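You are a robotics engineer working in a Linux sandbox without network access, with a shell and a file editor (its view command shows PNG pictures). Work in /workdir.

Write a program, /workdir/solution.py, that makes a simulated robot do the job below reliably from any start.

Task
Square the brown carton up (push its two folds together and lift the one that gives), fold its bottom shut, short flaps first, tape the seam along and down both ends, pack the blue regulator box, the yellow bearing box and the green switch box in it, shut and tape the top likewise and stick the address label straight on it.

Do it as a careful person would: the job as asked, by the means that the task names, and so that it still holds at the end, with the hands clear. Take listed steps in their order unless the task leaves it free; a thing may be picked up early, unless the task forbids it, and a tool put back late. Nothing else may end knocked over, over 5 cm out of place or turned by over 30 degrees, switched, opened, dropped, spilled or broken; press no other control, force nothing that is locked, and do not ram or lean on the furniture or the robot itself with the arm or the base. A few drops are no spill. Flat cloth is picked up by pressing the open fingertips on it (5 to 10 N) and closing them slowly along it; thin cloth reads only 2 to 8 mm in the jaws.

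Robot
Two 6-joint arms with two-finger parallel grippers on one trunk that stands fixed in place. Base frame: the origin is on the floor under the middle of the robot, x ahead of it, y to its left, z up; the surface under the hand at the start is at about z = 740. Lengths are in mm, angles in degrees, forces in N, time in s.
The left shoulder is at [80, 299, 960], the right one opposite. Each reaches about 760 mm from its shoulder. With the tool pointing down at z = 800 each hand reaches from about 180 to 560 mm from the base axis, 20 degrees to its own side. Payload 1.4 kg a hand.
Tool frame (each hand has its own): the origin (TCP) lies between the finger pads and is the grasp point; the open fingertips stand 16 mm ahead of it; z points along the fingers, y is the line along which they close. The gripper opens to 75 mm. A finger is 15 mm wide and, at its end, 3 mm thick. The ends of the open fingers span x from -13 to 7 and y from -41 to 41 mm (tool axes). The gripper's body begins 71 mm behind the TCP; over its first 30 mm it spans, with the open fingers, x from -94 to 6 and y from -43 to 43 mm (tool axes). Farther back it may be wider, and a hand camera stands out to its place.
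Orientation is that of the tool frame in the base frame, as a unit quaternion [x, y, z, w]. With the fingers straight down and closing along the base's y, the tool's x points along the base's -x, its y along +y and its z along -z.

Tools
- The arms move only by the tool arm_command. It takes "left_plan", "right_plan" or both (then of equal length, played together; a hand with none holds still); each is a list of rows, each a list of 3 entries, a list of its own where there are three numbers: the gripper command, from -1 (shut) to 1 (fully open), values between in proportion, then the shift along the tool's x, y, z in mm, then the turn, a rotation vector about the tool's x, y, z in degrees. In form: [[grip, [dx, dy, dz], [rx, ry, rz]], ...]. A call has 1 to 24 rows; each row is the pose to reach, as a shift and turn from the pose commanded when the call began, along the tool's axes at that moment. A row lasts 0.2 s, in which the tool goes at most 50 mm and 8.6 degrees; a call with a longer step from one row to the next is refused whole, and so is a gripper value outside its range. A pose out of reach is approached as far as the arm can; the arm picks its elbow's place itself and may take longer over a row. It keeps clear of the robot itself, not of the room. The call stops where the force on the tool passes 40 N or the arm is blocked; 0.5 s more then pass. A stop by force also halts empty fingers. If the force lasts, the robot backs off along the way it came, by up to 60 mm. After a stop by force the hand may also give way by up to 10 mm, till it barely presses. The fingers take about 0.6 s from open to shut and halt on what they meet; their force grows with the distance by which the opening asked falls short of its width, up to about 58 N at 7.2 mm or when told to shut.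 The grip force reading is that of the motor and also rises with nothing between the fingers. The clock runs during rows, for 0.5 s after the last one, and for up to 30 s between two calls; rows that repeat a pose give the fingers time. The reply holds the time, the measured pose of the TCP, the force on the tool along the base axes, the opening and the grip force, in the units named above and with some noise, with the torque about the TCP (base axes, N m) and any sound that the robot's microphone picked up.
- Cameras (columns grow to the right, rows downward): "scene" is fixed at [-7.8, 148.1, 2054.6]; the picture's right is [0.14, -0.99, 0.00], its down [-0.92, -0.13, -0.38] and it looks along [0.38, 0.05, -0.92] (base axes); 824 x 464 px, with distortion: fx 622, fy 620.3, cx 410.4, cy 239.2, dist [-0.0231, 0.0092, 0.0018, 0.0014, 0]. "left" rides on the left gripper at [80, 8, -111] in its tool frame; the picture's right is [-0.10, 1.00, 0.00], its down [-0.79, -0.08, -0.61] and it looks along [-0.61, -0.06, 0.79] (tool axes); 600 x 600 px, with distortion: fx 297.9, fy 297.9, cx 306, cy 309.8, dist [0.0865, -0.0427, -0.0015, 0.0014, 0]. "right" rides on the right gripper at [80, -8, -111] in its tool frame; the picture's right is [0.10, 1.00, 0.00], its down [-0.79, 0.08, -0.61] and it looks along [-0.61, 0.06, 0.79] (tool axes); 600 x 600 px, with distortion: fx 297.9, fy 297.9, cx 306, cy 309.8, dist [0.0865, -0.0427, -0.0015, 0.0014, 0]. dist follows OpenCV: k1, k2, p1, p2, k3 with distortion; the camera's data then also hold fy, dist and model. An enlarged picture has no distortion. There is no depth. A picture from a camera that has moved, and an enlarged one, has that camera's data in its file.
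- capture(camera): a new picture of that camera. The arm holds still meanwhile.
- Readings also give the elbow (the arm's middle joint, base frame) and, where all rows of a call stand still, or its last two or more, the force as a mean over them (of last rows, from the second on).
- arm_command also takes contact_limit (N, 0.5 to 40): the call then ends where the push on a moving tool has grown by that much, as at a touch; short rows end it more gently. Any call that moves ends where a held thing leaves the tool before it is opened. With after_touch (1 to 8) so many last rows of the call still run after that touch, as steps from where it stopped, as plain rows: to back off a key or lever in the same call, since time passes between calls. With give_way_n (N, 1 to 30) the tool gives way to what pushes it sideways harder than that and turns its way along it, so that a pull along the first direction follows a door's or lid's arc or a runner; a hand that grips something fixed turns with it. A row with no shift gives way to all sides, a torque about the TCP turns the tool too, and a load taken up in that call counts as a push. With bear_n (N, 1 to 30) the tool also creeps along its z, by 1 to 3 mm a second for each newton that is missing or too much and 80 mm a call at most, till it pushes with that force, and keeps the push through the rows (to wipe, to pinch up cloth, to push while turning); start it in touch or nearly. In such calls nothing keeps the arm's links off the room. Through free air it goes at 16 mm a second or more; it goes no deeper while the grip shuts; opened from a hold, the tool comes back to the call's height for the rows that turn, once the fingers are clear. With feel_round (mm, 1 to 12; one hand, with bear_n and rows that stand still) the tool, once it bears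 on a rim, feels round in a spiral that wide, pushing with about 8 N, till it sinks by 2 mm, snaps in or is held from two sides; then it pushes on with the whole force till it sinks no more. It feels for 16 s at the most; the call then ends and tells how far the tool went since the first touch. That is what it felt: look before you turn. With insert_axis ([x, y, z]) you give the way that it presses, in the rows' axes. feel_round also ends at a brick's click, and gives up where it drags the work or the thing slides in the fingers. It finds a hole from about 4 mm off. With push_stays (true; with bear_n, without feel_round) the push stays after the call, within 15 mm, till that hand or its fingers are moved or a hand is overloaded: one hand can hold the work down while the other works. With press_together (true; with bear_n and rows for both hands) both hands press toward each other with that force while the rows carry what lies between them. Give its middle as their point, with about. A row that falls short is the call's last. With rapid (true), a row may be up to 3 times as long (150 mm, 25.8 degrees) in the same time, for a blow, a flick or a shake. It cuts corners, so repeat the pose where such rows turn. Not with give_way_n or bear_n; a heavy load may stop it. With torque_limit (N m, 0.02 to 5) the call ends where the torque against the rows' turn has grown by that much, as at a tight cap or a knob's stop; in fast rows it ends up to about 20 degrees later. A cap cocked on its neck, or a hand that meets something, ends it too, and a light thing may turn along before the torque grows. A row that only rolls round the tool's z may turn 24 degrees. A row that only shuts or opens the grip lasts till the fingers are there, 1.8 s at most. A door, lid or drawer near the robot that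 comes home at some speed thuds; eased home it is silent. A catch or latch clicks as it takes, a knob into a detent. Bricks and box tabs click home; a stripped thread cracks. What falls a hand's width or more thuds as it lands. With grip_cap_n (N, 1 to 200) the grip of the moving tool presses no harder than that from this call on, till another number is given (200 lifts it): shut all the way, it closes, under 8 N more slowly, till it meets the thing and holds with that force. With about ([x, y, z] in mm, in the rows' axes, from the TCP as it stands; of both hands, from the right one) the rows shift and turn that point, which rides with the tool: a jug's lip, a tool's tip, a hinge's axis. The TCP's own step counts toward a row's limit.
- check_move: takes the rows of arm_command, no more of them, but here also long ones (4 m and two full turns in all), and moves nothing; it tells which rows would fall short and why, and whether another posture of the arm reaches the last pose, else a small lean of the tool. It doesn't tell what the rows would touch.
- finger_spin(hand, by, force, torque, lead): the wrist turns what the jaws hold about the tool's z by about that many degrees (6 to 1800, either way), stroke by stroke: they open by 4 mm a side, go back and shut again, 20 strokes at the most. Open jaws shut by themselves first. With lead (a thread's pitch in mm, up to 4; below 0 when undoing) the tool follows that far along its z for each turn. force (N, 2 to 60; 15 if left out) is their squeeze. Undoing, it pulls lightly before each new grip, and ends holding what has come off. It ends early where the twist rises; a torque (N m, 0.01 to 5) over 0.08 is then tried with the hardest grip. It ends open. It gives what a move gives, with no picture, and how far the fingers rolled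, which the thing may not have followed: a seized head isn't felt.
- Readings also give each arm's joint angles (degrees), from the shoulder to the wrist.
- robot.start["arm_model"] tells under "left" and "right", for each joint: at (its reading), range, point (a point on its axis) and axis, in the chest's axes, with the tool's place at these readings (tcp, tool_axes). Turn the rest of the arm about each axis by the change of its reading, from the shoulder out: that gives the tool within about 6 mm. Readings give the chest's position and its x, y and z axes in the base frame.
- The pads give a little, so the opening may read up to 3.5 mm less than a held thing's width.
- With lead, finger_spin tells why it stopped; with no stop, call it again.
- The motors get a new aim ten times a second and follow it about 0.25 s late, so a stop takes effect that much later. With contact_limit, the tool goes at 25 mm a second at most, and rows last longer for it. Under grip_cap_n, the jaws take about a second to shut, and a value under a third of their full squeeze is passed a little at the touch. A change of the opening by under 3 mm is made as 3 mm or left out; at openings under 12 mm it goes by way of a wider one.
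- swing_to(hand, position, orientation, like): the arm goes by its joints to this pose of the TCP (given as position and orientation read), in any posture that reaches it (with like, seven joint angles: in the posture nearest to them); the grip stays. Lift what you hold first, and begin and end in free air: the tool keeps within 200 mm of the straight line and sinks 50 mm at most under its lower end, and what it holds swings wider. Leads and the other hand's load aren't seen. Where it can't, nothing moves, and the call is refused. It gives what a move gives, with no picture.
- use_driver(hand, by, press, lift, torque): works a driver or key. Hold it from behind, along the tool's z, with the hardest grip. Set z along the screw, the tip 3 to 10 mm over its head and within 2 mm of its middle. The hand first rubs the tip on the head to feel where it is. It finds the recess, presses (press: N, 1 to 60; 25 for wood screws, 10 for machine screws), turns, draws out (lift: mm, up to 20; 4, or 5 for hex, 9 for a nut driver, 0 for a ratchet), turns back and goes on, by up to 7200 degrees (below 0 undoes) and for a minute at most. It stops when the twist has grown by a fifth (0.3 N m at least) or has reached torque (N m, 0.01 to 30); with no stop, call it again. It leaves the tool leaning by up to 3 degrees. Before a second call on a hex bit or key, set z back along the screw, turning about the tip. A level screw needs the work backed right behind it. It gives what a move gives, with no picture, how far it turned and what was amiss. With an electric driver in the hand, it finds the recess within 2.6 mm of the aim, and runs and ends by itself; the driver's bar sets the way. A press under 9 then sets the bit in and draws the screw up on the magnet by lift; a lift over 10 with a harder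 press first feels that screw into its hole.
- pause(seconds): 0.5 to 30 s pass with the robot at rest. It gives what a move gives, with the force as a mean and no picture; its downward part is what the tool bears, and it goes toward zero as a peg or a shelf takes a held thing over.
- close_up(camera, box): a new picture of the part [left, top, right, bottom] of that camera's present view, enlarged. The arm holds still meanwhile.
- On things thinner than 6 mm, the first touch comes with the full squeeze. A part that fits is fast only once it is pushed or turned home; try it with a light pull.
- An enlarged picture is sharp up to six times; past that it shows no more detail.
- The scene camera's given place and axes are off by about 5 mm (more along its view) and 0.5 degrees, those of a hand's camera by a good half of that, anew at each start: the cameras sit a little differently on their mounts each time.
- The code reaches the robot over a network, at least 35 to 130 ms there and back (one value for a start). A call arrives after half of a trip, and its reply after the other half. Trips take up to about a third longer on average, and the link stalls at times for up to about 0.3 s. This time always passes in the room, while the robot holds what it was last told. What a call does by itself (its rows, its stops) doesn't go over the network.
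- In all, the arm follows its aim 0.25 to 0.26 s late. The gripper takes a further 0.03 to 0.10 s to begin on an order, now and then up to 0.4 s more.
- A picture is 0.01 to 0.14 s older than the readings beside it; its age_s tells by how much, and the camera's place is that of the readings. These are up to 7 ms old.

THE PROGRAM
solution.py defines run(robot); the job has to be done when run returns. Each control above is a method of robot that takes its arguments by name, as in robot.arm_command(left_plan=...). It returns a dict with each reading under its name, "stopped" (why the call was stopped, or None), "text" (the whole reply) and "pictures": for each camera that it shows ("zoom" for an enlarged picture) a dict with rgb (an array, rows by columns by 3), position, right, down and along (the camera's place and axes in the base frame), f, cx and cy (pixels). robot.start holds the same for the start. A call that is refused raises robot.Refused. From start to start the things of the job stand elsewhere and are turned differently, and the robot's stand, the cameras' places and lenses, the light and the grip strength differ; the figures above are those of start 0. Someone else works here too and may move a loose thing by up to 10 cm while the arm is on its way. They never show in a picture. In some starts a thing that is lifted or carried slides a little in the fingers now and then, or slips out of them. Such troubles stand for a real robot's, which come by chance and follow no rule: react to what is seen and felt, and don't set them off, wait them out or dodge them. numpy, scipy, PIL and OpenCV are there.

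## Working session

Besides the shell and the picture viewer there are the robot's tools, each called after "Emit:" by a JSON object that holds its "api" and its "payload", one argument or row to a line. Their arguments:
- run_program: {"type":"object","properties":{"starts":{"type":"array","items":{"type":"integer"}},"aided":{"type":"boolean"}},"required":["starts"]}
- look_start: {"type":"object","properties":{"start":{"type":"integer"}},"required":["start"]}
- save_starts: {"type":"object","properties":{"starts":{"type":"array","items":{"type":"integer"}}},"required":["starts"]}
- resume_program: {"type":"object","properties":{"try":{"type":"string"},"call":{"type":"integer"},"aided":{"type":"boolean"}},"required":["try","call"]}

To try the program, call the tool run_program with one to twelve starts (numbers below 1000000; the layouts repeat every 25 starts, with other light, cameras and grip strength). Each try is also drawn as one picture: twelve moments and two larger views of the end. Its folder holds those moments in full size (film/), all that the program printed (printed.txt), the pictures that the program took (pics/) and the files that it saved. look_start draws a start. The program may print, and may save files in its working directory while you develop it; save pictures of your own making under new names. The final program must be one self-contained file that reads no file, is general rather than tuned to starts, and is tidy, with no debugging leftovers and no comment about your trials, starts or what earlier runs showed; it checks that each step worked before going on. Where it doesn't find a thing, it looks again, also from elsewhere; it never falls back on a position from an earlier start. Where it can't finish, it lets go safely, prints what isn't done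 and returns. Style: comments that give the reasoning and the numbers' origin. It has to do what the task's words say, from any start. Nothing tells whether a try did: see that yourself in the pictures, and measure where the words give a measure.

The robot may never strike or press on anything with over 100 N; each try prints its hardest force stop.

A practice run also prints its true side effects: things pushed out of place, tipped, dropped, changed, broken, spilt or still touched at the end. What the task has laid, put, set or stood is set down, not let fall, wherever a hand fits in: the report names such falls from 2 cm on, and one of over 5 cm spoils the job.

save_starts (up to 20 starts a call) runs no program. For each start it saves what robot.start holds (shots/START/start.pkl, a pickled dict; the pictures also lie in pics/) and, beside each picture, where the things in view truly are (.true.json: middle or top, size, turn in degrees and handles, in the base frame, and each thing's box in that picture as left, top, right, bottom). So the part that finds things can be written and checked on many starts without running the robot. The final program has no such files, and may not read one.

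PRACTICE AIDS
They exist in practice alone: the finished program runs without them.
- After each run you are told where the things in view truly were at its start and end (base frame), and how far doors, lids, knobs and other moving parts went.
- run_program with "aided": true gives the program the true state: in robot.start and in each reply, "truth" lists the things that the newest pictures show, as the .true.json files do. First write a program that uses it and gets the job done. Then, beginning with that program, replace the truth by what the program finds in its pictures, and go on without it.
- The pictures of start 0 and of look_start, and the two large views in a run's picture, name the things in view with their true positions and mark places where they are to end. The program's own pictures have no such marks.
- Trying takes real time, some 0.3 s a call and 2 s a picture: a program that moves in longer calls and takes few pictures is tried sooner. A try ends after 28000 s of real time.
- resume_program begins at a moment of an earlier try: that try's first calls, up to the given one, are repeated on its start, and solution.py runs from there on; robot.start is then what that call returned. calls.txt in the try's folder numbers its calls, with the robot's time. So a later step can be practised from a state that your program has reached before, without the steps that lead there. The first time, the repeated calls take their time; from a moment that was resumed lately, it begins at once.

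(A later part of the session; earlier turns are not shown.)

Emit:
{"api": "run_program", "payload": {
  "starts": [101,102,103,104,106,107,108,109,110,111,112,117]
}}

```text
start 101: the program ran to its end; ended at 1558 s after 888 calls; force stops 0; side effects: none; picture: runs/085_start101/film.png
truly, at the start (base frame, mm): brown carton middle [351.0, 210.0, 742.0], turned -91.0 degrees; blue regulator box middle [467.0, 409.0, 760.0], turned -72.0 degrees; brown carton inside top [306.0, 211.0, 828.0], turned -91.0 degrees; yellow bearing box middle [567.0, 297.0, 755.0], turned 8.0 degrees; green switch box middle [505.0, 523.0, 757.0], turned 108.0 degrees; address label middle [685.0, -66.0, 815.0], turned -86.0 degrees; brown carton back bottom flap middle [252.0, 43.0, 752.0], turned to 0.0 degrees (shut 90.0, open 0.0); brown carton back wall middle [346.0, 40.0, 752.0], turned to 178.0 degrees (shut 90.0, open 0.0); brown carton back top flap middle [440.0, 38.0, 752.0], turned to 0.0 degrees (shut 90.0, open 0.0); brown carton front bottom flap middle [257.0, 213.0, 742.0], turned to 0.0 degrees (shut 90.0, open 0.0); brown carton left bottom flap middle [262.0, 248.0, 749.0], turned to 0.0 degrees (shut 90.0, open 0.0); brown carton left wall middle [351.0, 245.0, 749.0], turned to 2.0 degrees (shut 90.0, open 0.0); red tape gun middle [430.0, -204.0, 769.0], turned 10.0 degrees; brown carton front top flap middle [444.0, 208.0, 742.0], turned to 0.0 degrees (shut 90.0, open 0.0); brown carton left top flap middle [441.0, 243.0, 749.0], turned to 0.0 degrees (shut 90.0, open 0.0); dustpan middle [-140.0, 660.0, 832.0], turned 90.0 degrees
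truly, at the end (base frame, mm): brown carton middle [494.0, 240.0, 792.0], turned -88.0 degrees; address label middle [358.0, 239.0, 845.0], turned 8.0 degrees; brown carton back top flap middle [364.0, 236.0, 843.0], turned to 90.3 degrees (shut 90.0, open 0.0); brown carton left top flap middle [405.0, 316.0, 838.0], turned to 92.2 degrees (shut 90.0, open 0.0); brown carton back wall middle [321.0, 234.0, 792.0], turned to 89.9 degrees (shut 90.0, open 0.0); brown carton front top flap middle [451.0, 238.0, 843.0], turned to 90.3 degrees (shut 90.0, open 0.0); brown carton right top flap middle [411.0, 158.0, 839.0], turned to 90.7 degrees (shut 90.0, open 0.0); brown carton left wall middle [403.0, 359.0, 792.0], turned to 90.1 degrees (shut 90.0, open 0.0); red tape gun middle [427.0, -206.0, 769.0], turned 11.0 degrees; brown carton right wall middle [412.0, 115.0, 792.0], turned to 90.1 degrees (shut 90.0, open 0.0)
truly, parts that move: brown carton back bottom flap turns from 90 (shut) to 0 (open) degrees: 0 at the start, -13.7 to 90.4 on the way, 90 at the end; brown carton back wall turns from 90 (shut) to 0 (open) degrees: 178 at the start, 45 to 178 on the way, 89.9 at the end; brown carton back top flap turns from 90 (shut) to 0 (open) degrees: 0 at the start, -1.6 to 90.4 on the way, 90.3 at the end; brown carton front bottom flap turns from 90 (shut) to 0 (open) degrees: 0 at the start, -0.5 to 90.5 on the way, 90 at the end; brown carton left bottom flap turns from 90 (shut) to 0 (open) degrees: 0 at the start, -0.2 to 153 on the way, 89.7 at the end; brown carton left wall turns from 90 (shut) to 0 (open) degrees: 2 at the start, 2 to 135 on the way, 90.1 at the end; brown carton front top flap turns from 90 (shut) to 0 (open) degrees: 0 at the start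, -0.8 to 90.5 on the way, 90.3 at the end; brown carton left top flap turns from 90 (shut) to 0 (open) degrees: 0 at the start, -0.8 to 152.7 on the way, 92.2 at the end
pack: the blue regulator box has been moved

start 102: the program ran to its end; ended at 1597 s after 895 calls; force stops 0; side effects: none; picture: runs/085_start102/film.png
truly, at the start (base frame, mm): blue regulator box middle [379.0, 483.0, 760.0], turned 42.0 degrees; brown carton inside top [472.0, 191.0, 828.0], turned -94.0 degrees; yellow bearing box middle [663.0, 393.0, 755.0], turned 93.0 degrees; green switch box middle [616.0, 486.0, 757.0], turned -111.0 degrees; address label middle [740.0, -10.0, 815.0], turned -90.0 degrees; brown carton back bottom flap middle [412.0, 25.0, 752.0], turned to 0.0 degrees (shut 90.0, open 0.0); brown carton right bottom flap middle [414.0, -10.0, 745.0], turned to -0.0 degrees (shut 90.0, open 0.0); brown carton left bottom flap middle [430.0, 229.0, 749.0], turned to 0.0 degrees (shut 90.0, open 0.0); brown carton front bottom flap middle [423.0, 195.0, 742.0], turned to 0.0 degrees (shut 90.0, open 0.0); brown carton back wall middle [506.0, 19.0, 752.0], turned to 178.0 degrees (shut 90.0, open 0.0); brown carton left wall middle [519.0, 223.0, 749.0], turned to 2.0 degrees (shut 90.0, open 0.0); brown carton back top flap middle [599.0, 13.0, 752.0], turned to 0.0 degrees (shut 90.0, open 0.0); brown carton left top flap middle [609.0, 217.0, 749.0], turned to 0.0 degrees (shut 90.0, open 0.0); red tape gun middle [549.0, -196.0, 769.0], turned 10.0 degrees; brown carton front top flap middle [611.0, 182.0, 742.0], turned to 0.0 degrees (shut 90.0, open 0.0)
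truly, at the end (base frame, mm): brown carton middle [502.0, 221.0, 792.0], turned -90.0 degrees; address label middle [374.0, 225.0, 845.0], turned 0.0 degrees; brown carton back top flap middle [372.0, 222.0, 843.0], turned to 90.3 degrees (shut 90.0, open 0.0); brown carton left top flap middle [416.0, 300.0, 837.0], turned to 92.3 degrees (shut 90.0, open 0.0); brown carton back wall middle [328.0, 222.0, 792.0], turned to 90.1 degrees (shut 90.0, open 0.0); brown carton front top flap middle [459.0, 221.0, 843.0], turned to 90.3 degrees (shut 90.0, open 0.0); brown carton right top flap middle [415.0, 143.0, 838.0], turned to 91.0 degrees (shut 90.0, open 0.0); brown carton left wall middle [416.0, 344.0, 792.0], turned to 89.9 degrees (shut 90.0, open 0.0); brown carton right wall middle [415.0, 100.0, 792.0], turned to 89.9 degrees (shut 90.0, open 0.0); red tape gun middle [546.0, -196.0, 769.0], turned 11.0 degrees
truly, parts that move: brown carton back bottom flap turns from 90 (shut) to 0 (open) degrees: 0 at the start, -12.8 to 90.4 on the way, 90 at the end; brown carton right bottom flap turns from 90 (shut) to 0 (open) degrees: -0 at the start, -0 to 150.1 on the way, 89.7 at the end; brown carton left bottom flap turns from 90 (shut) to 0 (open) degrees: 0 at the start, 0 to 152.3 on the way, 89.7 at the end; brown carton front bottom flap turns from 90 (shut) to 0 (open) degrees: 0 at the start, -1.3 to 90.5 on the way, 90 at the end; brown carton back wall turns from 90 (shut) to 0 (open) degrees: 178 at the start, 45 to 178 on the way, 90.1 at the end; brown carton left wall turns from 90 (shut) to 0 (open) degrees: 2 at the start, 2 to 135 on the way, 89.9 at the end; brown carton back top flap turns from 90 (shut) to 0 (open) degrees: 0 at the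 start, -1.5 to 90.5 on the way, 90.3 at the end; brown carton left top flap turns from 90 (shut) to 0 (open) degrees: 0 at the start, -1.3 to 153 on the way, 92.3 at the end

start 103: the program ran to its end; ended at 1291 s after 696 calls; force stops 0; side effects: none; picture: runs/085_start103/film.png
truly, at the start (base frame, mm): brown carton middle [405.0, 175.0, 742.0], turned -90.0 degrees; blue regulator box middle [434.0, 361.0, 760.0], turned -102.0 degrees; brown carton inside top [360.0, 175.0, 828.0], turned -90.0 degrees; yellow bearing box middle [611.0, 244.0, 755.0], turned 71.0 degrees; green switch box middle [613.0, 419.0, 757.0], turned 91.0 degrees; address label middle [640.0, -60.0, 815.0], turned -90.0 degrees; brown carton back bottom flap middle [311.0, 5.0, 752.0], turned to 0.0 degrees (shut 90.0, open 0.0); brown carton left bottom flap middle [315.0, 210.0, 749.0], turned to 0.0 degrees (shut 90.0, open 0.0); brown carton back wall middle [405.0, 5.0, 752.0], turned to 178.0 degrees (shut 90.0, open 0.0); brown carton left wall middle [405.0, 210.0, 749.0], turned to 2.0 degrees (shut 90.0, open 0.0); brown carton front bottom flap middle [311.0, 175.0, 742.0], turned to 0.0 degrees (shut 90.0, open 0.0); brown carton left top flap middle [495.0, 210.0, 749.0], turned to 0.0 degrees (shut 90.0, open 0.0); brown carton back top flap middle [499.0, 5.0, 752.0], turned to 0.0 degrees (shut 90.0, open 0.0); brown carton front top flap middle [499.0, 175.0, 742.0], turned to 0.0 degrees (shut 90.0, open 0.0); red tape gun middle [449.0, -246.0, 769.0], turned 10.0 degrees; boxed table fan middle [455.0, 725.0, 820.0], turned -90.0 degrees
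truly, at the end (base frame, mm): brown carton middle [314.0, 90.0, 792.0], turned 90.0 degrees; blue regulator box middle [373.0, 89.0, 765.0], turned 89.0 degrees; yellow bearing box middle [366.0, 103.0, 800.0], turned 178.0 degrees; green switch box middle [437.0, 93.0, 761.0], turned 91.0 degrees; address label middle [640.0, -60.0, 815.0], turned -90.0 degrees; brown carton right top flap middle [402.0, 174.0, 858.0], turned to 64.1 degrees (shut 90.0, open 0.0); brown carton back top flap middle [488.0, 92.0, 886.0], turned to 0.0 degrees (shut 90.0, open 0.0); brown carton front top flap middle [315.0, 90.0, 886.0], turned to 1.1 degrees (shut 90.0, open 0.0); brown carton left top flap middle [400.0, 12.0, 837.0], turned to 93.6 degrees (shut 90.0, open 0.0); brown carton left wall middle [401.0, -31.0, 792.0], turned to 88.9 degrees (shut 90.0, open 0.0); brown carton right wall middle [401.0, 213.0, 792.0], turned to 88.9 degrees (shut 90.0, open 0.0); brown carton back wall middle [488.0, 92.0, 792.0], turned to 91.1 degrees (shut 90.0, open 0.0); brown carton right bottom flap middle [402.0, 170.0, 745.0], turned to 89.7 degrees (shut 90.0, open 0.0); brown carton back bottom flap middle [445.0, 92.0, 742.0], turned to 90.0 degrees (shut 90.0, open 0.0); label feeder middle [666.0, -60.0, 777.0], turned -90.0 degrees; leaflet middle [784.0, 250.0, 873.0], turned -90.0 degrees
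truly, parts that move: brown carton back bottom flap turns from 90 (shut) to 0 (open) degrees: 0 at the start, -13.1 to 90.4 on the way, 90 at the end; brown carton left bottom flap turns from 90 (shut) to 0 (open) degrees: 0 at the start, 0 to 152.7 on the way, 89.7 at the end; brown carton back wall turns from 90 (shut) to 0 (open) degrees: 178 at the start, 45 to 178 on the way, 91.1 at the end; brown carton left wall turns from 90 (shut) to 0 (open) degrees: 2 at the start, 2 to 135 on the way, 88.9 at the end; brown carton front bottom flap turns from 90 (shut) to 0 (open) degrees: 0 at the start, -1.4 to 90.4 on the way, 90 at the end; brown carton left top flap turns from 90 (shut) to 0 (open) degrees: 0 at the start, -0.5 to 153.4 on the way, 93.6 at the end; brown carton back top flap turns from 90 (shut) to 0 (open) degrees: 0 at the start, -0.5 to 2.6 on the way, 0 at the end; brown carton front top flap turns from 90 (shut) to 0 (open) degrees: 0 at the start, -0.5 to 8.3 on the way, 1.1 at the end
UNFINISHED fold_short_flaps

start 104: the program ran to its end; ended at 1554 s after 878 calls; force stops 0; side effects: none; picture: runs/085_start104/film.png
truly, at the start (base frame, mm): brown carton middle [405.0, 175.0, 742.0], turned -90.0 degrees; blue regulator box middle [514.0, 395.0, 760.0], turned -141.0 degrees; brown carton inside top [360.0, 175.0, 828.0], turned -90.0 degrees; yellow bearing box middle [368.0, 415.0, 755.0], turned -110.0 degrees; green switch box middle [628.0, 382.0, 757.0], turned -116.0 degrees; address label middle [640.0, -60.0, 815.0], turned -90.0 degrees; brown carton back bottom flap middle [311.0, 5.0, 752.0], turned to 0.0 degrees (shut 90.0, open 0.0); brown carton back wall middle [405.0, 5.0, 752.0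], turned to 178.0 degrees (shut 90.0, open 0.0); brown carton left bottom flap middle [315.0, 210.0, 749.0], turned to 0.0 degrees (shut 90.0, open 0.0); brown carton left wall middle [405.0, 210.0, 749.0], turned to 2.0 degrees (shut 90.0, open 0.0); brown carton front bottom flap middle [311.0, 175.0, 742.0], turned to 0.0 degrees (shut 90.0, open 0.0); brown carton left top flap middle [495.0, 210.0, 749.0], turned to 0.0 degrees (shut 90.0, open 0.0); brown carton back top flap middle [499.0, 5.0, 752.0], turned to 0.0 degrees (shut 90.0, open 0.0); brown carton front top flap middle [499.0, 175.0, 742.0], turned to 0.0 degrees (shut 90.0, open 0.0); red tape gun middle [449.0, -246.0, 769.0], turned 10.0 degrees; boxed table fan middle [455.0, 725.0, 820.0], turned -90.0 degrees
truly, at the end (base frame, mm): brown carton middle [490.0, 234.0, 792.0], turned -88.0 degrees; address label middle [362.0, 230.0, 845.0], turned 2.0 degrees; brown carton back top flap middle [360.0, 231.0, 843.0], turned to 90.3 degrees (shut 90.0, open 0.0); brown carton left top flap middle [400.0, 310.0, 837.0], turned to 92.8 degrees (shut 90.0, open 0.0); brown carton back wall middle [316.0, 229.0, 792.0], turned to 89.6 degrees (shut 90.0, open 0.0); brown carton front top flap middle [447.0, 233.0, 843.0], turned to 90.3 degrees (shut 90.0, open 0.0); brown carton right top flap middle [407.0, 153.0, 839.0], turned to 90.7 degrees (shut 90.0, open 0.0); brown carton left wall middle [398.0, 353.0, 792.0], turned to 90.4 degrees (shut 90.0, open 0.0); brown carton right wall middle [408.0, 110.0, 792.0], turned to 90.4 degrees (shut 90.0, open 0.0); red tape gun middle [447.0, -249.0, 769.0], turned 10.0 degrees
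truly, parts that move: brown carton back bottom flap turns from 90 (shut) to 0 (open) degrees: 0 at the start, -12.8 to 90.4 on the way, 90 at the end; brown carton back wall turns from 90 (shut) to 0 (open) degrees: 178 at the start, 45 to 178 on the way, 89.6 at the end; brown carton left bottom flap turns from 90 (shut) to 0 (open) degrees: 0 at the start, 0 to 152.8 on the way, 89.7 at the end; brown carton left wall turns from 90 (shut) to 0 (open) degrees: 2 at the start, 2 to 135 on the way, 90.4 at the end; brown carton front bottom flap turns from 90 (shut) to 0 (open) degrees: 0 at the start, 0 to 90.5 on the way, 90 at the end; brown carton left top flap turns from 90 (shut) to 0 (open) degrees: 0 at the start, -1.8 to 153.8 on the way, 92.8 at the end; brown carton back top flap turns from 90 (shut) to 0 (open) degrees: 0 at the start, -1.5 to 90.5 on the way, 90.3 at the end; brown carton front top flap turns from 90 (shut) to 0 (open) degrees: 0 at the start, -1.2 to 90.5 on the way, 90.3 at the end

start 106: the program ran to its end; ended at 1652 s after 900 calls; force stops 0; side effects: none; picture: runs/085_start106/film.png
truly, at the start (base frame, mm): brown carton middle [358.0, 185.0, 742.0], turned -64.0 degrees; blue regulator box middle [288.0, 390.0, 760.0], turned -113.0 degrees; brown carton inside top [318.0, 165.0, 828.0], turned -64.0 degrees; yellow bearing box middle [583.0, 482.0, 755.0], turned -114.0 degrees; green switch box middle [434.0, 479.0, 757.0], turned -179.0 degrees; address label middle [673.0, -89.0, 815.0], turned -97.0 degrees; brown carton back bottom flap middle [348.0, -9.0, 752.0], turned to 0.0 degrees (shut 90.0, open 0.0); brown carton front bottom flap middle [273.0, 143.0, 742.0], turned to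 0.0 degrees (shut 90.0, open 0.0); brown carton left bottom flap middle [261.0, 176.0, 749.0], turned to 0.0 degrees (shut 90.0, open 0.0); brown carton back wall middle [433.0, 32.0, 752.0], turned to 178.0 degrees (shut 90.0, open 0.0); brown carton left wall middle [342.0, 216.0, 749.0], turned to 2.0 degrees (shut 90.0, open 0.0); brown carton left top flap middle [423.0, 256.0, 749.0], turned to 0.0 degrees (shut 90.0, open 0.0); brown carton back top flap middle [517.0, 74.0, 752.0], turned to 0.0 degrees (shut 90.0, open 0.0); brown carton front top flap middle [442.0, 226.0, 742.0], turned to 0.0 degrees (shut 90.0, open 0.0); red tape gun middle [447.0, -203.0, 769.0], turned 15.0 degrees
truly, at the end (base frame, mm): brown carton middle [490.0, 222.0, 792.0], turned -91.0 degrees; address label middle [360.0, 227.0, 845.0], turned 2.0 degrees; brown carton back top flap middle [360.0, 221.0, 843.0], turned to 90.3 degrees (shut 90.0, open 0.0); brown carton left top flap middle [404.0, 300.0, 837.0], turned to 92.6 degrees (shut 90.0, open 0.0); brown carton back wall middle [316.0, 222.0, 792.0], turned to 90.5 degrees (shut 90.0, open 0.0); brown carton front top flap middle [447.0, 222.0, 843.0], turned to 90.4 degrees (shut 90.0, open 0.0); brown carton right top flap middle [402.0, 143.0, 838.0], turned to 91.3 degrees (shut 90.0, open 0.0); brown carton left wall middle [404.0, 344.0, 792.0], turned to 89.5 degrees (shut 90.0, open 0.0); brown carton right wall middle [402.0, 100.0, 792.0], turned to 89.5 degrees (shut 90.0, open 0.0); red tape gun middle [447.0, -203.0, 769.0], turned 16.0 degrees
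truly, parts that move: brown carton back bottom flap turns from 90 (shut) to 0 (open) degrees: 0 at the start, -12.6 to 90.4 on the way, 90 at the end; brown carton front bottom flap turns from 90 (shut) to 0 (open) degrees: 0 at the start, -1.4 to 90.4 on the way, 90 at the end; brown carton left bottom flap turns from 90 (shut) to 0 (open) degrees: 0 at the start, 0 to 153.2 on the way, 89.7 at the end; brown carton back wall turns from 90 (shut) to 0 (open) degrees: 178 at the start, 45 to 178 on the way, 90.5 at the end; brown carton left wall turns from 90 (shut) to 0 (open) degrees: 2 at the start, 2 to 135 on the way, 89.5 at the end; brown carton left top flap turns from 90 (shut) to 0 (open) degrees: 0 at the start, -2.3 to 153.2 on the way, 92.6 at the end; brown carton back top flap turns from 90 (shut) to 0 (open) degrees: 0 at the start, -1.5 to 90.5 on the way, 90.3 at the end; brown carton front top flap turns from 90 (shut) to 0 (open) degrees: 0 at the start, -0.4 to 90.6 on the way, 90.4 at the end
pack: the blue regulator box has been moved

start 107: the program ran to its end; ended at 1740 s after 991 calls; force stops 0; side effects: none; picture: runs/085_start107/film.png
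truly, at the start (base frame, mm): blue regulator box middle [384.0, 498.0, 760.0], turned 164.0 degrees; brown carton inside top [460.0, 225.0, 828.0], turned -90.0 degrees; yellow bearing box middle [699.0, 312.0, 755.0], turned -110.0 degrees; green switch box middle [715.0, 176.0, 757.0], turned -180.0 degrees; address label middle [740.0, -10.0, 815.0], turned -90.0 degrees; brown carton left bottom flap middle [415.0, 260.0, 749.0], turned to 0.0 degrees (shut 90.0, open 0.0); brown carton front bottom flap middle [411.0, 225.0, 742.0], turned to 0.0 degrees (shut 90.0, open 0.0); brown carton back bottom flap middle [411.0, 55.0, 752.0], turned to 0.0 degrees (shut 90.0, open 0.0); brown carton right bottom flap middle [415.0, 20.0, 745.0], turned to -0.0 degrees (shut 90.0, open 0.0); brown carton left wall middle [505.0, 260.0, 749.0], turned to 2.0 degrees (shut 90.0, open 0.0); brown carton back wall middle [505.0, 55.0, 752.0], turned to 178.0 degrees (shut 90.0, open 0.0); brown carton left top flap middle [595.0, 260.0, 749.0], turned to 0.0 degrees (shut 90.0, open 0.0); brown carton front top flap middle [599.0, 225.0, 742.0], turned to 0.0 degrees (shut 90.0, open 0.0); brown carton back top flap middle [599.0, 55.0, 752.0], turned to 0.0 degrees (shut 90.0, open 0.0); red tape gun middle [549.0, -196.0, 769.0], turned 10.0 degrees
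truly, at the end (base frame, mm): brown carton middle [490.0, 237.0, 792.0], turned -88.0 degrees; address label middle [359.0, 235.0, 845.0], turned 2.0 degrees; brown carton back top flap middle [360.0, 229.0, 843.0], turned to 90.2 degrees (shut 90.0, open 0.0); brown carton left top flap middle [402.0, 311.0, 838.0], turned to 91.9 degrees (shut 90.0, open 0.0); brown carton back wall middle [317.0, 227.0, 792.0], turned to 91.4 degrees (shut 90.0, open 0.0); brown carton front top flap middle [447.0, 236.0, 843.0], turned to 90.3 degrees (shut 90.0, open 0.0); brown carton right top flap middle [405.0, 154.0, 839.0], turned to 90.2 degrees (shut 90.0, open 0.0); brown carton left wall middle [399.0, 354.0, 792.0], turned to 88.6 degrees (shut 90.0, open 0.0); brown carton back bottom flap middle [360.0, 229.0, 742.0], turned to 90.0 degrees (shut 90.0, open 0.0); brown carton right wall middle [407.0, 110.0, 792.0], turned to 88.6 degrees (shut 90.0, open 0.0); red tape gun middle [543.0, -200.0, 769.0], turned 10.0 degrees
truly, parts that move: brown carton left bottom flap turns from 90 (shut) to 0 (open) degrees: 0 at the start, 0 to 153.1 on the way, 89.7 at the end; brown carton front bottom flap turns from 90 (shut) to 0 (open) degrees: 0 at the start, -1.4 to 90.4 on the way, 90 at the end; brown carton back bottom flap turns from 90 (shut) to 0 (open) degrees: 0 at the start, -13.1 to 90.4 on the way, 90 at the end; brown carton right bottom flap turns from 90 (shut) to 0 (open) degrees: -0 at the start, -0 to 149 on the way, 89.7 at the end; brown carton left wall turns from 90 (shut) to 0 (open) degrees: 2 at the start, 2 to 135 on the way, 88.6 at the end; brown carton back wall turns from 90 (shut) to 0 (open) degrees: 178 at the start, 45 to 178 on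 the way, 91.4 at the end; brown carton left top flap turns from 90 (shut) to 0 (open) degrees: 0 at the start, -1 to 152.9 on the way, 91.9 at the end; brown carton front top flap turns from 90 (shut) to 0 (open) degrees: 0 at the start, 0 to 90.4 on the way, 90.3 at the end
pack: the green switch box has been moved
pack: the arm stopped: stopped in row 2 (left hand): the held thing left the tool; the commanded pose is now the measured one
the green switch box has slipped out of the fingers

start 108: the program ran to its end; ended at 1633 s after 931 calls; force stops 0; side effects: none; picture: runs/085_start108/film.png
truly, at the start (base frame, mm): blue regulator box middle [488.0, 485.0, 760.0], turned -70.0 degrees; brown carton inside top [460.0, 175.0, 828.0], turned -90.0 degrees; yellow bearing box middle [688.0, 211.0, 755.0], turned -159.0 degrees; green switch box middle [622.0, 488.0, 757.0], turned 67.0 degrees; address label middle [740.0, -60.0, 815.0], turned -90.0 degrees; brown carton back bottom flap middle [411.0, 5.0, 752.0], turned to 0.0 degrees (shut 90.0, open 0.0); brown carton right bottom flap middle [415.0, -30.0, 745.0], turned to -0.0 degrees (shut 90.0, open 0.0); brown carton front bottom flap middle [411.0, 175.0, 742.0], turned to 0.0 degrees (shut 90.0, open 0.0); brown carton back wall middle [505.0, 5.0, 752.0], turned to 178.0 degrees (shut 90.0, open 0.0); brown carton left bottom flap middle [415.0, 210.0, 749.0], turned to 0.0 degrees (shut 90.0, open 0.0); dustpan middle [-40.0, 660.0, 832.0], turned 90.0 degrees; brown carton left wall middle [505.0, 210.0, 749.0], turned to 2.0 degrees (shut 90.0, open 0.0); brown carton back top flap middle [599.0, 5.0, 752.0], turned to 0.0 degrees (shut 90.0, open 0.0);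 brown carton front top flap middle [599.0, 175.0, 742.0], turned to 0.0 degrees (shut 90.0, open 0.0); red tape gun middle [549.0, -246.0, 769.0], turned 10.0 degrees; brown carton left top flap middle [595.0, 210.0, 749.0], turned to 0.0 degrees (shut 90.0, open 0.0)
truly, at the end (base frame, mm): brown carton middle [500.0, 229.0, 792.0], turned -89.0 degrees; address label middle [370.0, 233.0, 845.0], turned 3.0 degrees; brown carton back top flap middle [369.0, 227.0, 843.0], turned to 90.3 degrees (shut 90.0, open 0.0); brown carton left top flap middle [411.0, 307.0, 837.0], turned to 92.5 degrees (shut 90.0, open 0.0); brown carton back wall middle [326.0, 227.0, 792.0], turned to 89.9 degrees (shut 90.0, open 0.0); brown carton front top flap middle [456.0, 228.0, 843.0], turned to 90.3 degrees (shut 90.0, open 0.0); brown carton right top flap middle [414.0, 149.0, 838.0], turned to 91.0 degrees (shut 90.0, open 0.0); brown carton left wall middle [411.0, 350.0, 792.0], turned to 90.1 degrees (shut 90.0, open 0.0); brown carton right wall middle [415.0, 106.0, 792.0], turned to 90.1 degrees (shut 90.0, open 0.0); red tape gun middle [545.0, -251.0, 769.0], turned 10.0 degrees
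truly, parts that move: brown carton back bottom flap turns from 90 (shut) to 0 (open) degrees: 0 at the start, -12.7 to 90.4 on the way, 90 at the end; brown carton right bottom flap turns from 90 (shut) to 0 (open) degrees: -0 at the start, -0 to 150.5 on the way, 89.7 at the end; brown carton front bottom flap turns from 90 (shut) to 0 (open) degrees: 0 at the start, -1.3 to 90.4 on the way, 90 at the end; brown carton back wall turns from 90 (shut) to 0 (open) degrees: 178 at the start, 45 to 178 on the way, 89.9 at the end; brown carton left bottom flap turns from 90 (shut) to 0 (open) degrees: 0 at the start, 0 to 152 on the way, 89.7 at the end; brown carton left wall turns from 90 (shut) to 0 (open) degrees: 2 at the start, 2 to 135 on the way, 90.1 at the end; brown carton back top flap turns from 90 (shut) to 0 (open) degrees: 0 at the start, -1.5 to 90.5 on the way, 90.3 at the end; brown carton front top flap turns from 90 (shut) to 0 (open) degrees: 0 at the start, 0 to 90.5 on the way, 90.3 at the end

start 109: the program ran to its end; ended at 1559 s after 884 calls; force stops 0; side effects: none; picture: runs/085_start109/film.png
truly, at the start (base frame, mm): brown carton middle [405.0, 175.0, 742.0], turned -90.0 degrees; blue regulator box middle [307.0, 490.0, 760.0], turned 72.0 degrees; brown carton inside top [360.0, 175.0, 828.0], turned -90.0 degrees; yellow bearing box middle [430.0, 336.0, 755.0], turned 29.0 degrees; green switch box middle [608.0, 316.0, 757.0], turned 107.0 degrees; address label middle [640.0, -60.0, 815.0], turned -90.0 degrees; brown carton back bottom flap middle [311.0, 5.0, 752.0], turned to 0.0 degrees (shut 90.0, open 0.0); brown carton back wall middle [405.0, 5.0, 752.0], turned to 178.0 degrees (shut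 90.0, open 0.0); brown carton front bottom flap middle [311.0, 175.0, 742.0], turned to 0.0 degrees (shut 90.0, open 0.0); brown carton left bottom flap middle [315.0, 210.0, 749.0], turned to 0.0 degrees (shut 90.0, open 0.0); brown carton left wall middle [405.0, 210.0, 749.0], turned to 2.0 degrees (shut 90.0, open 0.0); brown carton back top flap middle [499.0, 5.0, 752.0], turned to 0.0 degrees (shut 90.0, open 0.0); brown carton left top flap middle [495.0, 210.0, 749.0], turned to 0.0 degrees (shut 90.0, open 0.0); brown carton front top flap middle [499.0, 175.0, 742.0], turned to 0.0 degrees (shut 90.0, open 0.0); red tape gun middle [449.0, -246.0, 769.0], turned 10.0 degrees; boxed table fan middle [455.0, 725.0, 820.0], turned -90.0 degrees
truly, at the end (base frame, mm): brown carton middle [479.0, 227.0, 792.0], turned -90.0 degrees; address label middle [341.0, 230.0, 845.0], turned 2.0 degrees; brown carton back top flap middle [348.0, 226.0, 843.0], turned to 90.3 degrees (shut 90.0, open 0.0); brown carton left top flap middle [392.0, 305.0, 838.0], turned to 92.1 degrees (shut 90.0, open 0.0); brown carton back wall middle [305.0, 226.0, 792.0], turned to 90.4 degrees (shut 90.0, open 0.0); brown carton front top flap middle [436.0, 227.0, 843.0], turned to 90.3 degrees (shut 90.0, open 0.0); brown carton right top flap middle [392.0, 148.0, 838.0], turned to 91.1 degrees (shut 90.0, open 0.0); brown carton left wall middle [391.0, 348.0, 792.0], turned to 89.6 degrees (shut 90.0, open 0.0); brown carton right wall middle [392.0, 105.0, 792.0], turned to 89.6 degrees (shut 90.0, open 0.0); red tape gun middle [455.0, -250.0, 769.0], turned 10.0 degrees
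truly, parts that move: brown carton back bottom flap turns from 90 (shut) to 0 (open) degrees: 0 at the start, -12.8 to 90.5 on the way, 90 at the end; brown carton back wall turns from 90 (shut) to 0 (open) degrees: 178 at the start, 45 to 178 on the way, 90.4 at the end; brown carton front bottom flap turns from 90 (shut) to 0 (open) degrees: 0 at the start, 0 to 90.5 on the way, 90 at the end; brown carton left bottom flap turns from 90 (shut) to 0 (open) degrees: 0 at the start, 0 to 153.1 on the way, 89.7 at the end; brown carton left wall turns from 90 (shut) to 0 (open) degrees: 2 at the start, 2 to 135 on the way, 89.6 at the end; brown carton back top flap turns from 90 (shut) to 0 (open) degrees: 0 at the start, -0.8 to 90.5 on the way, 90.3 at the end; brown carton left top flap turns from 90 (shut) to 0 (open) degrees: 0 at the start, 0 to 152.6 on the way, 92.1 at the end; brown carton front top flap turns from 90 (shut) to 0 (open) degrees: 0 at the start, -0.3 to 90.5 on the way, 90.3 at the end

start 110: the program ran to its end; ended at 1637 s after 914 calls; force stops 0; side effects: none; picture: runs/085_start110/film.png
truly, at the start (base frame, mm): brown carton middle [455.0, 225.0, 742.0], turned -90.0 degrees; blue regulator box middle [449.0, 550.0, 760.0], turned 69.0 degrees; brown carton inside top [410.0, 225.0, 828.0], turned -90.0 degrees; yellow bearing box middle [328.0, 417.0, 755.0], turned -65.0 degrees; green switch box middle [583.0, 416.0, 757.0], turned 159.0 degrees; address label middle [690.0, -10.0, 815.0], turned -90.0 degrees; brown carton back bottom flap middle [361.0, 55.0, 752.0], turned to 0.0 degrees (shut 90.0, open 0.0); brown carton left bottom flap middle [365.0, 260.0, 749.0], turned to 0.0 degrees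 (shut 90.0, open 0.0); brown carton back wall middle [455.0, 55.0, 752.0], turned to 178.0 degrees (shut 90.0, open 0.0); brown carton front bottom flap middle [361.0, 225.0, 742.0], turned to 0.0 degrees (shut 90.0, open 0.0); brown carton left wall middle [455.0, 260.0, 749.0], turned to 2.0 degrees (shut 90.0, open 0.0); brown carton back top flap middle [549.0, 55.0, 752.0], turned to 0.0 degrees (shut 90.0, open 0.0); brown carton left top flap middle [545.0, 260.0, 749.0], turned to 0.0 degrees (shut 90.0, open 0.0); red tape gun middle [499.0, -196.0, 769.0], turned 10.0 degrees; brown carton front top flap middle [549.0, 225.0, 742.0], turned to 0.0 degrees (shut 90.0, open 0.0)
truly, at the end (base frame, mm): brown carton middle [504.0, 220.0, 792.0], turned -91.0 degrees; address label middle [375.0, 221.0, 845.0], turned -1.0 degrees; brown carton back top flap middle [373.0, 221.0, 843.0], turned to 90.2 degrees (shut 90.0, open 0.0); brown carton left top flap middle [418.0, 299.0, 838.0], turned to 92.2 degrees (shut 90.0, open 0.0); brown carton back wall middle [330.0, 221.0, 792.0], turned to 90.2 degrees (shut 90.0, open 0.0); brown carton front top flap middle [461.0, 220.0, 843.0], turned to 90.3 degrees (shut 90.0, open 0.0); brown carton right top flap middle [416.0, 142.0, 838.0], turned to 90.9 degrees (shut 90.0, open 0.0); brown carton left wall middle [418.0, 343.0, 792.0], turned to 89.8 degrees (shut 90.0, open 0.0); brown carton right wall middle [416.0, 99.0, 792.0], turned to 89.8 degrees (shut 90.0, open 0.0); red tape gun middle [495.0, -201.0, 769.0], turned 11.0 degrees
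truly, parts that move: brown carton back bottom flap turns from 90 (shut) to 0 (open) degrees: 0 at the start, -12.9 to 90.5 on the way, 90 at the end; brown carton left bottom flap turns from 90 (shut) to 0 (open) degrees: 0 at the start, 0 to 153.4 on the way, 89.7 at the end; brown carton back wall turns from 90 (shut) to 0 (open) degrees: 178 at the start, 45 to 178 on the way, 90.2 at the end; brown carton front bottom flap turns from 90 (shut) to 0 (open) degrees: 0 at the start, -1.4 to 90.5 on the way, 90 at the end; brown carton left wall turns from 90 (shut) to 0 (open) degrees: 2 at the start, 2 to 135 on the way, 89.8 at the end; brown carton back top flap turns from 90 (shut) to 0 (open) degrees: 0 at the start, -1.5 to 90.5 on the way, 90.2 at the end; brown carton left top flap turns from 90 (shut) to 0 (open) degrees: 0 at the start, -0.1 to 152.8 on the way, 92.2 at the end; brown carton front top flap turns from 90 (shut) to 0 (open) degrees: 0 at the start, -0.2 to 90.5 on the way, 90.3 at the end

start 111: the program ran to its end; ended at 1550 s after 879 calls; force stops 0; side effects: none; picture: runs/085_start111/film.png
truly, at the start (base frame, mm): brown carton middle [449.0, 218.0, 742.0], turned -73.0 degrees; blue regulator box middle [662.0, 454.0, 760.0], turned 147.0 degrees; brown carton inside top [406.0, 206.0, 828.0], turned -73.0 degrees; yellow bearing box middle [572.0, 426.0, 755.0], turned 93.0 degrees; green switch box middle [678.0, 338.0, 757.0], turned 36.0 degrees; address label middle [737.0, -73.0, 815.0], turned -65.0 degrees; brown carton back bottom flap middle [407.0, 29.0, 752.0], turned to 0.0 degrees (shut 90.0, open 0.0); brown carton left bottom flap middle [353.0, 226.0, 749.0], turned to 0.0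 degrees (shut 90.0, open 0.0); brown carton right bottom flap middle [421.0, -4.0, 745.0], turned to -0.0 degrees (shut 90.0, open 0.0); brown carton front bottom flap middle [359.0, 192.0, 742.0], turned to 0.0 degrees (shut 90.0, open 0.0); brown carton left wall middle [439.0, 252.0, 749.0], turned to 2.0 degrees (shut 90.0, open 0.0); brown carton back wall middle [497.0, 55.0, 752.0], turned to 178.0 degrees (shut 90.0, open 0.0); brown carton left top flap middle [525.0, 278.0, 749.0], turned to 0.0 degrees (shut 90.0, open 0.0); brown carton front top flap middle [539.0, 245.0, 742.0], turned to 0.0 degrees (shut 90.0, open 0.0); brown carton back top flap middle [587.0, 82.0, 752.0], turned to 0.0 degrees (shut 90.0, open 0.0); red tape gun middle [504.0, -223.0, 769.0], turned 8.0 degrees
truly, at the end (base frame, mm): brown carton middle [495.0, 228.0, 792.0], turned -89.0 degrees; address label middle [360.0, 228.0, 845.0], turned 4.0 degrees; brown carton back top flap middle [364.0, 223.0, 843.0], turned to 90.2 degrees (shut 90.0, open 0.0); brown carton left top flap middle [407.0, 304.0, 838.0], turned to 92.1 degrees (shut 90.0, open 0.0); brown carton back wall middle [321.0, 223.0, 792.0], turned to 91.1 degrees (shut 90.0, open 0.0); brown carton front top flap middle [451.0, 227.0, 843.0], turned to 90.3 degrees (shut 90.0, open 0.0); brown carton right top flap middle [408.0, 147.0, 839.0], turned to 90.4 degrees (shut 90.0, open 0.0); brown carton left wall middle [406.0, 347.0, 792.0], turned to 88.9 degrees (shut 90.0, open 0.0); brown carton back bottom flap middle [364.0, 223.0, 742.0], turned to 90.0 degrees (shut 90.0, open 0.0); brown carton right wall middle [409.0, 103.0, 792.0], turned to 88.9 degrees (shut 90.0, open 0.0); red tape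 gun middle [502.0, -229.0, 769.0], turned 8.0 degrees
truly, parts that move: brown carton back bottom flap turns from 90 (shut) to 0 (open) degrees: 0 at the start, -12.8 to 90.4 on the way, 90 at the end; brown carton left bottom flap turns from 90 (shut) to 0 (open) degrees: 0 at the start, 0 to 152.8 on the way, 89.7 at the end; brown carton right bottom flap turns from 90 (shut) to 0 (open) degrees: -0 at the start, -0 to 150.3 on the way, 89.7 at the end; brown carton front bottom flap turns from 90 (shut) to 0 (open) degrees: 0 at the start, -1.4 to 90.4 on the way, 90 at the end; brown carton left wall turns from 90 (shut) to 0 (open) degrees: 2 at the start, 2 to 135 on the way, 88.9 at the end; brown carton back wall turns from 90 (shut) to 0 (open) degrees: 178 at the start, 45 to 178 on the way, 91.1 at the end; brown carton left top flap turns from 90 (shut) to 0 (open) degrees: 0 at the start, -1.3 to 153 on the way, 92.1 at the end; brown carton front top flap turns from 90 (shut) to 0 (open) degrees: 0 at the start, -0.6 to 90.4 on the way, 90.3 at the end

start 112: the program ran to its end; ended at 1597 s after 883 calls; force stops 0; side effects: none; picture: runs/085_start112/film.png
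truly, at the start (base frame, mm): blue regulator box middle [617.0, 525.0, 760.0], turned 84.0 degrees; brown carton inside top [451.0, 336.0, 828.0], turned -117.0 degrees; yellow bearing box middle [675.0, 432.0, 755.0], turned 85.0 degrees; green switch box middle [410.0, 519.0, 757.0], turned 2.0 degrees; address label middle [725.0, -22.0, 815.0], turned -92.0 degrees; brown carton right bottom flap middle [318.0, 174.0, 745.0], turned to -0.0 degrees (shut 90.0, open 0.0); brown carton right wall middle [398.0, 133.0, 745.0], turned to 2.0 degrees (shut 90.0, open 0.0); brown carton back bottom flap middle [331.0, 207.0, 752.0], turned to 0.0 degrees (shut 90.0, open 0.0); brown carton back wall middle [414.0, 165.0, 752.0], turned to 178.0 degrees (shut 90.0, open 0.0); brown carton front bottom flap middle [407.0, 359.0, 742.0], turned to 0.0 degrees (shut 90.0, open 0.0); brown carton left bottom flap middle [427.0, 388.0, 749.0], turned to 0.0 degrees (shut 90.0, open 0.0); brown carton right top flap middle [479.0, 93.0, 745.0], turned to -0.0 degrees (shut 90.0, open 0.0); brown carton back top flap middle [498.0, 122.0, 752.0], turned to 0.0 degrees (shut 90.0, open 0.0); brown carton left wall middle [507.0, 348.0, 749.0], turned to 2.0 degrees (shut 90.0, open 0.0); red tape gun middle [499.0, -169.0, 769.0], turned 21.0 degrees; brown carton left top flap middle [587.0, 307.0, 749.0], turned to 0.0 degrees (shut 90.0, open 0.0)
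truly, at the end (base frame, mm): brown carton middle [506.0, 225.0, 792.0], turned -90.0 degrees; address label middle [372.0, 224.0, 845.0], turned 0.0 degrees; brown carton back top flap middle [375.0, 222.0, 843.0], turned to 90.2 degrees (shut 90.0, open 0.0); brown carton left top flap middle [419.0, 302.0, 838.0], turned to 91.9 degrees (shut 90.0, open 0.0); brown carton back wall middle [332.0, 221.0, 792.0], turned to 91.0 degrees (shut 90.0, open 0.0); brown carton front top flap middle [462.0, 225.0, 843.0], turned to 90.3 degrees (shut 90.0, open 0.0); brown carton right top flap middle [419.0, 145.0, 839.0], turned to 90.4 degrees (shut 90.0, open 0.0); brown carton left wall middle [418.0, 345.0, 792.0], turned to 89.0 degrees (shut 90.0, open 0.0); brown carton back bottom flap middle [375.0, 222.0, 742.0], turned to 90.0 degrees (shut 90.0, open 0.0); brown carton right wall middle [419.0, 101.0, 792.0], turned to 89.0 degrees (shut 90.0, open 0.0); red tape gun middle [489.0, -174.0, 769.0], turned 21.0 degrees
truly, parts that move: brown carton right bottom flap turns from 90 (shut) to 0 (open) degrees: -0 at the start, -0 to 150.1 on the way, 89.7 at the end; brown carton right wall turns from 90 (shut) to 0 (open) degrees: 2 at the start, 2 to 135 on the way, 89 at the end; brown carton back bottom flap turns from 90 (shut) to 0 (open) degrees: 0 at the start, -13 to 90.4 on the way, 90 at the end; brown carton back wall turns from 90 (shut) to 0 (open) degrees: 178 at the start, 45 to 178 on the way, 91 at the end; brown carton front bottom flap turns from 90 (shut) to 0 (open) degrees: 0 at the start, -1.4 to 90.4 on the way, 90 at the end; brown carton left bottom flap turns from 90 (shut) to 0 (open) degrees: 0 at the start, 0 to 153.4 on the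 way, 89.7 at the end; brown carton right top flap turns from 90 (shut) to 0 (open) degrees: -0 at the start, -0 to 149.7 on the way, 90.4 at the end; brown carton back top flap turns from 90 (shut) to 0 (open) degrees: 0 at the start, -1 to 90.4 on the way, 90.2 at the end

start 117: the program ran to its end; ended at 1579 s after 885 calls; force stops 0; side effects: none; picture: runs/085_start117/film.png
truly, at the start (base frame, mm): brown carton middle [459.0, 203.0, 742.0], turned -78.0 degrees; blue regulator box middle [553.0, 502.0, 760.0], turned 19.0 degrees; brown carton inside top [415.0, 193.0, 828.0], turned -78.0 degrees; yellow bearing box middle [620.0, 359.0, 755.0], turned 168.0 degrees; green switch box middle [710.0, 410.0, 757.0], turned 107.0 degrees; address label middle [754.0, -70.0, 815.0], turned -79.0 degrees; brown carton back bottom flap middle [403.0, 17.0, 752.0], turned to 0.0 degrees (shut 90.0, open 0.0); brown carton left bottom flap middle [364.0, 218.0, 749.0], turned to 0.0 degrees (shut 90.0, open 0.0); brown carton left wall middle [452.0, 237.0, 749.0], turned to 2.0 degrees (shut 90.0, open 0.0); brown carton front bottom flap middle [367.0, 183.0, 742.0], turned to 0.0 degrees (shut 90.0, open 0.0); brown carton back wall middle [495.0, 37.0, 752.0], turned to 178.0 degrees (shut 90.0, open 0.0); brown carton left top flap middle [539.0, 256.0, 749.0], turned to 0.0 degrees (shut 90.0, open 0.0); brown carton front top flap middle [551.0, 223.0, 742.0], turned to 0.0 degrees (shut 90.0, open 0.0); brown carton back top flap middle [587.0, 57.0, 752.0], turned to 0.0 degrees (shut 90.0, open 0.0)
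truly, at the end (base frame, mm): brown carton middle [533.0, 226.0, 792.0], turned -89.0 degrees; address label middle [404.0, 228.0, 845.0], turned 2.0 degrees; brown carton back top flap middle [403.0, 224.0, 843.0], turned to 90.3 degrees (shut 90.0, open 0.0); brown carton left top flap middle [445.0, 304.0, 837.0], turned to 92.4 degrees (shut 90.0, open 0.0); brown carton back wall middle [359.0, 223.0, 792.0], turned to 89.9 degrees (shut 90.0, open 0.0); brown carton right top flap middle [448.0, 146.0, 839.0], turned to 90.7 degrees (shut 90.0, open 0.0); brown carton front top flap middle [490.0, 226.0, 843.0], turned to 90.3 degrees (shut 90.0, open 0.0); brown carton left wall middle [444.0, 347.0, 792.0], turned to 90.1 degrees (shut 90.0, open 0.0); brown carton right wall middle [448.0, 103.0, 792.0], turned to 90.1 degrees (shut 90.0, open 0.0); red tape gun middle [608.0, -256.0, 769.0], turned 12.0 degrees
truly, parts that move: brown carton back bottom flap turns from 90 (shut) to 0 (open) degrees: 0 at the start, -13 to 90.4 on the way, 90 at the end; brown carton left bottom flap turns from 90 (shut) to 0 (open) degrees: 0 at the start, 0 to 152.7 on the way, 89.7 at the end; brown carton left wall turns from 90 (shut) to 0 (open) degrees: 2 at the start, 2 to 135 on the way, 90.1 at the end; brown carton front bottom flap turns from 90 (shut) to 0 (open) degrees: 0 at the start, -1.3 to 90.4 on the way, 90 at the end; brown carton back wall turns from 90 (shut) to 0 (open) degrees: 178 at the start, 45 to 178 on the way, 89.9 at the end; brown carton left top flap turns from 90 (shut) to 0 (open) degrees: 0 at the start, -0.1 to 153.2 on the way, 92.4 at the end; brown carton front top flap turns from 90 (shut) to 0 (open) degrees: 0 at the start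, -0.5 to 90.5 on the way, 90.3 at the end; brown carton back top flap turns from 90 (shut) to 0 (open) degrees: 0 at the start, -0.4 to 90.5 on the way, 90.3 at the end
pack: the yellow bearing box has been moved
fold_long_flap: the arm stopped: stopped in row 24 (left hand): the arm was blocked (hand on something outside); the commanded pose is now the measured one
```

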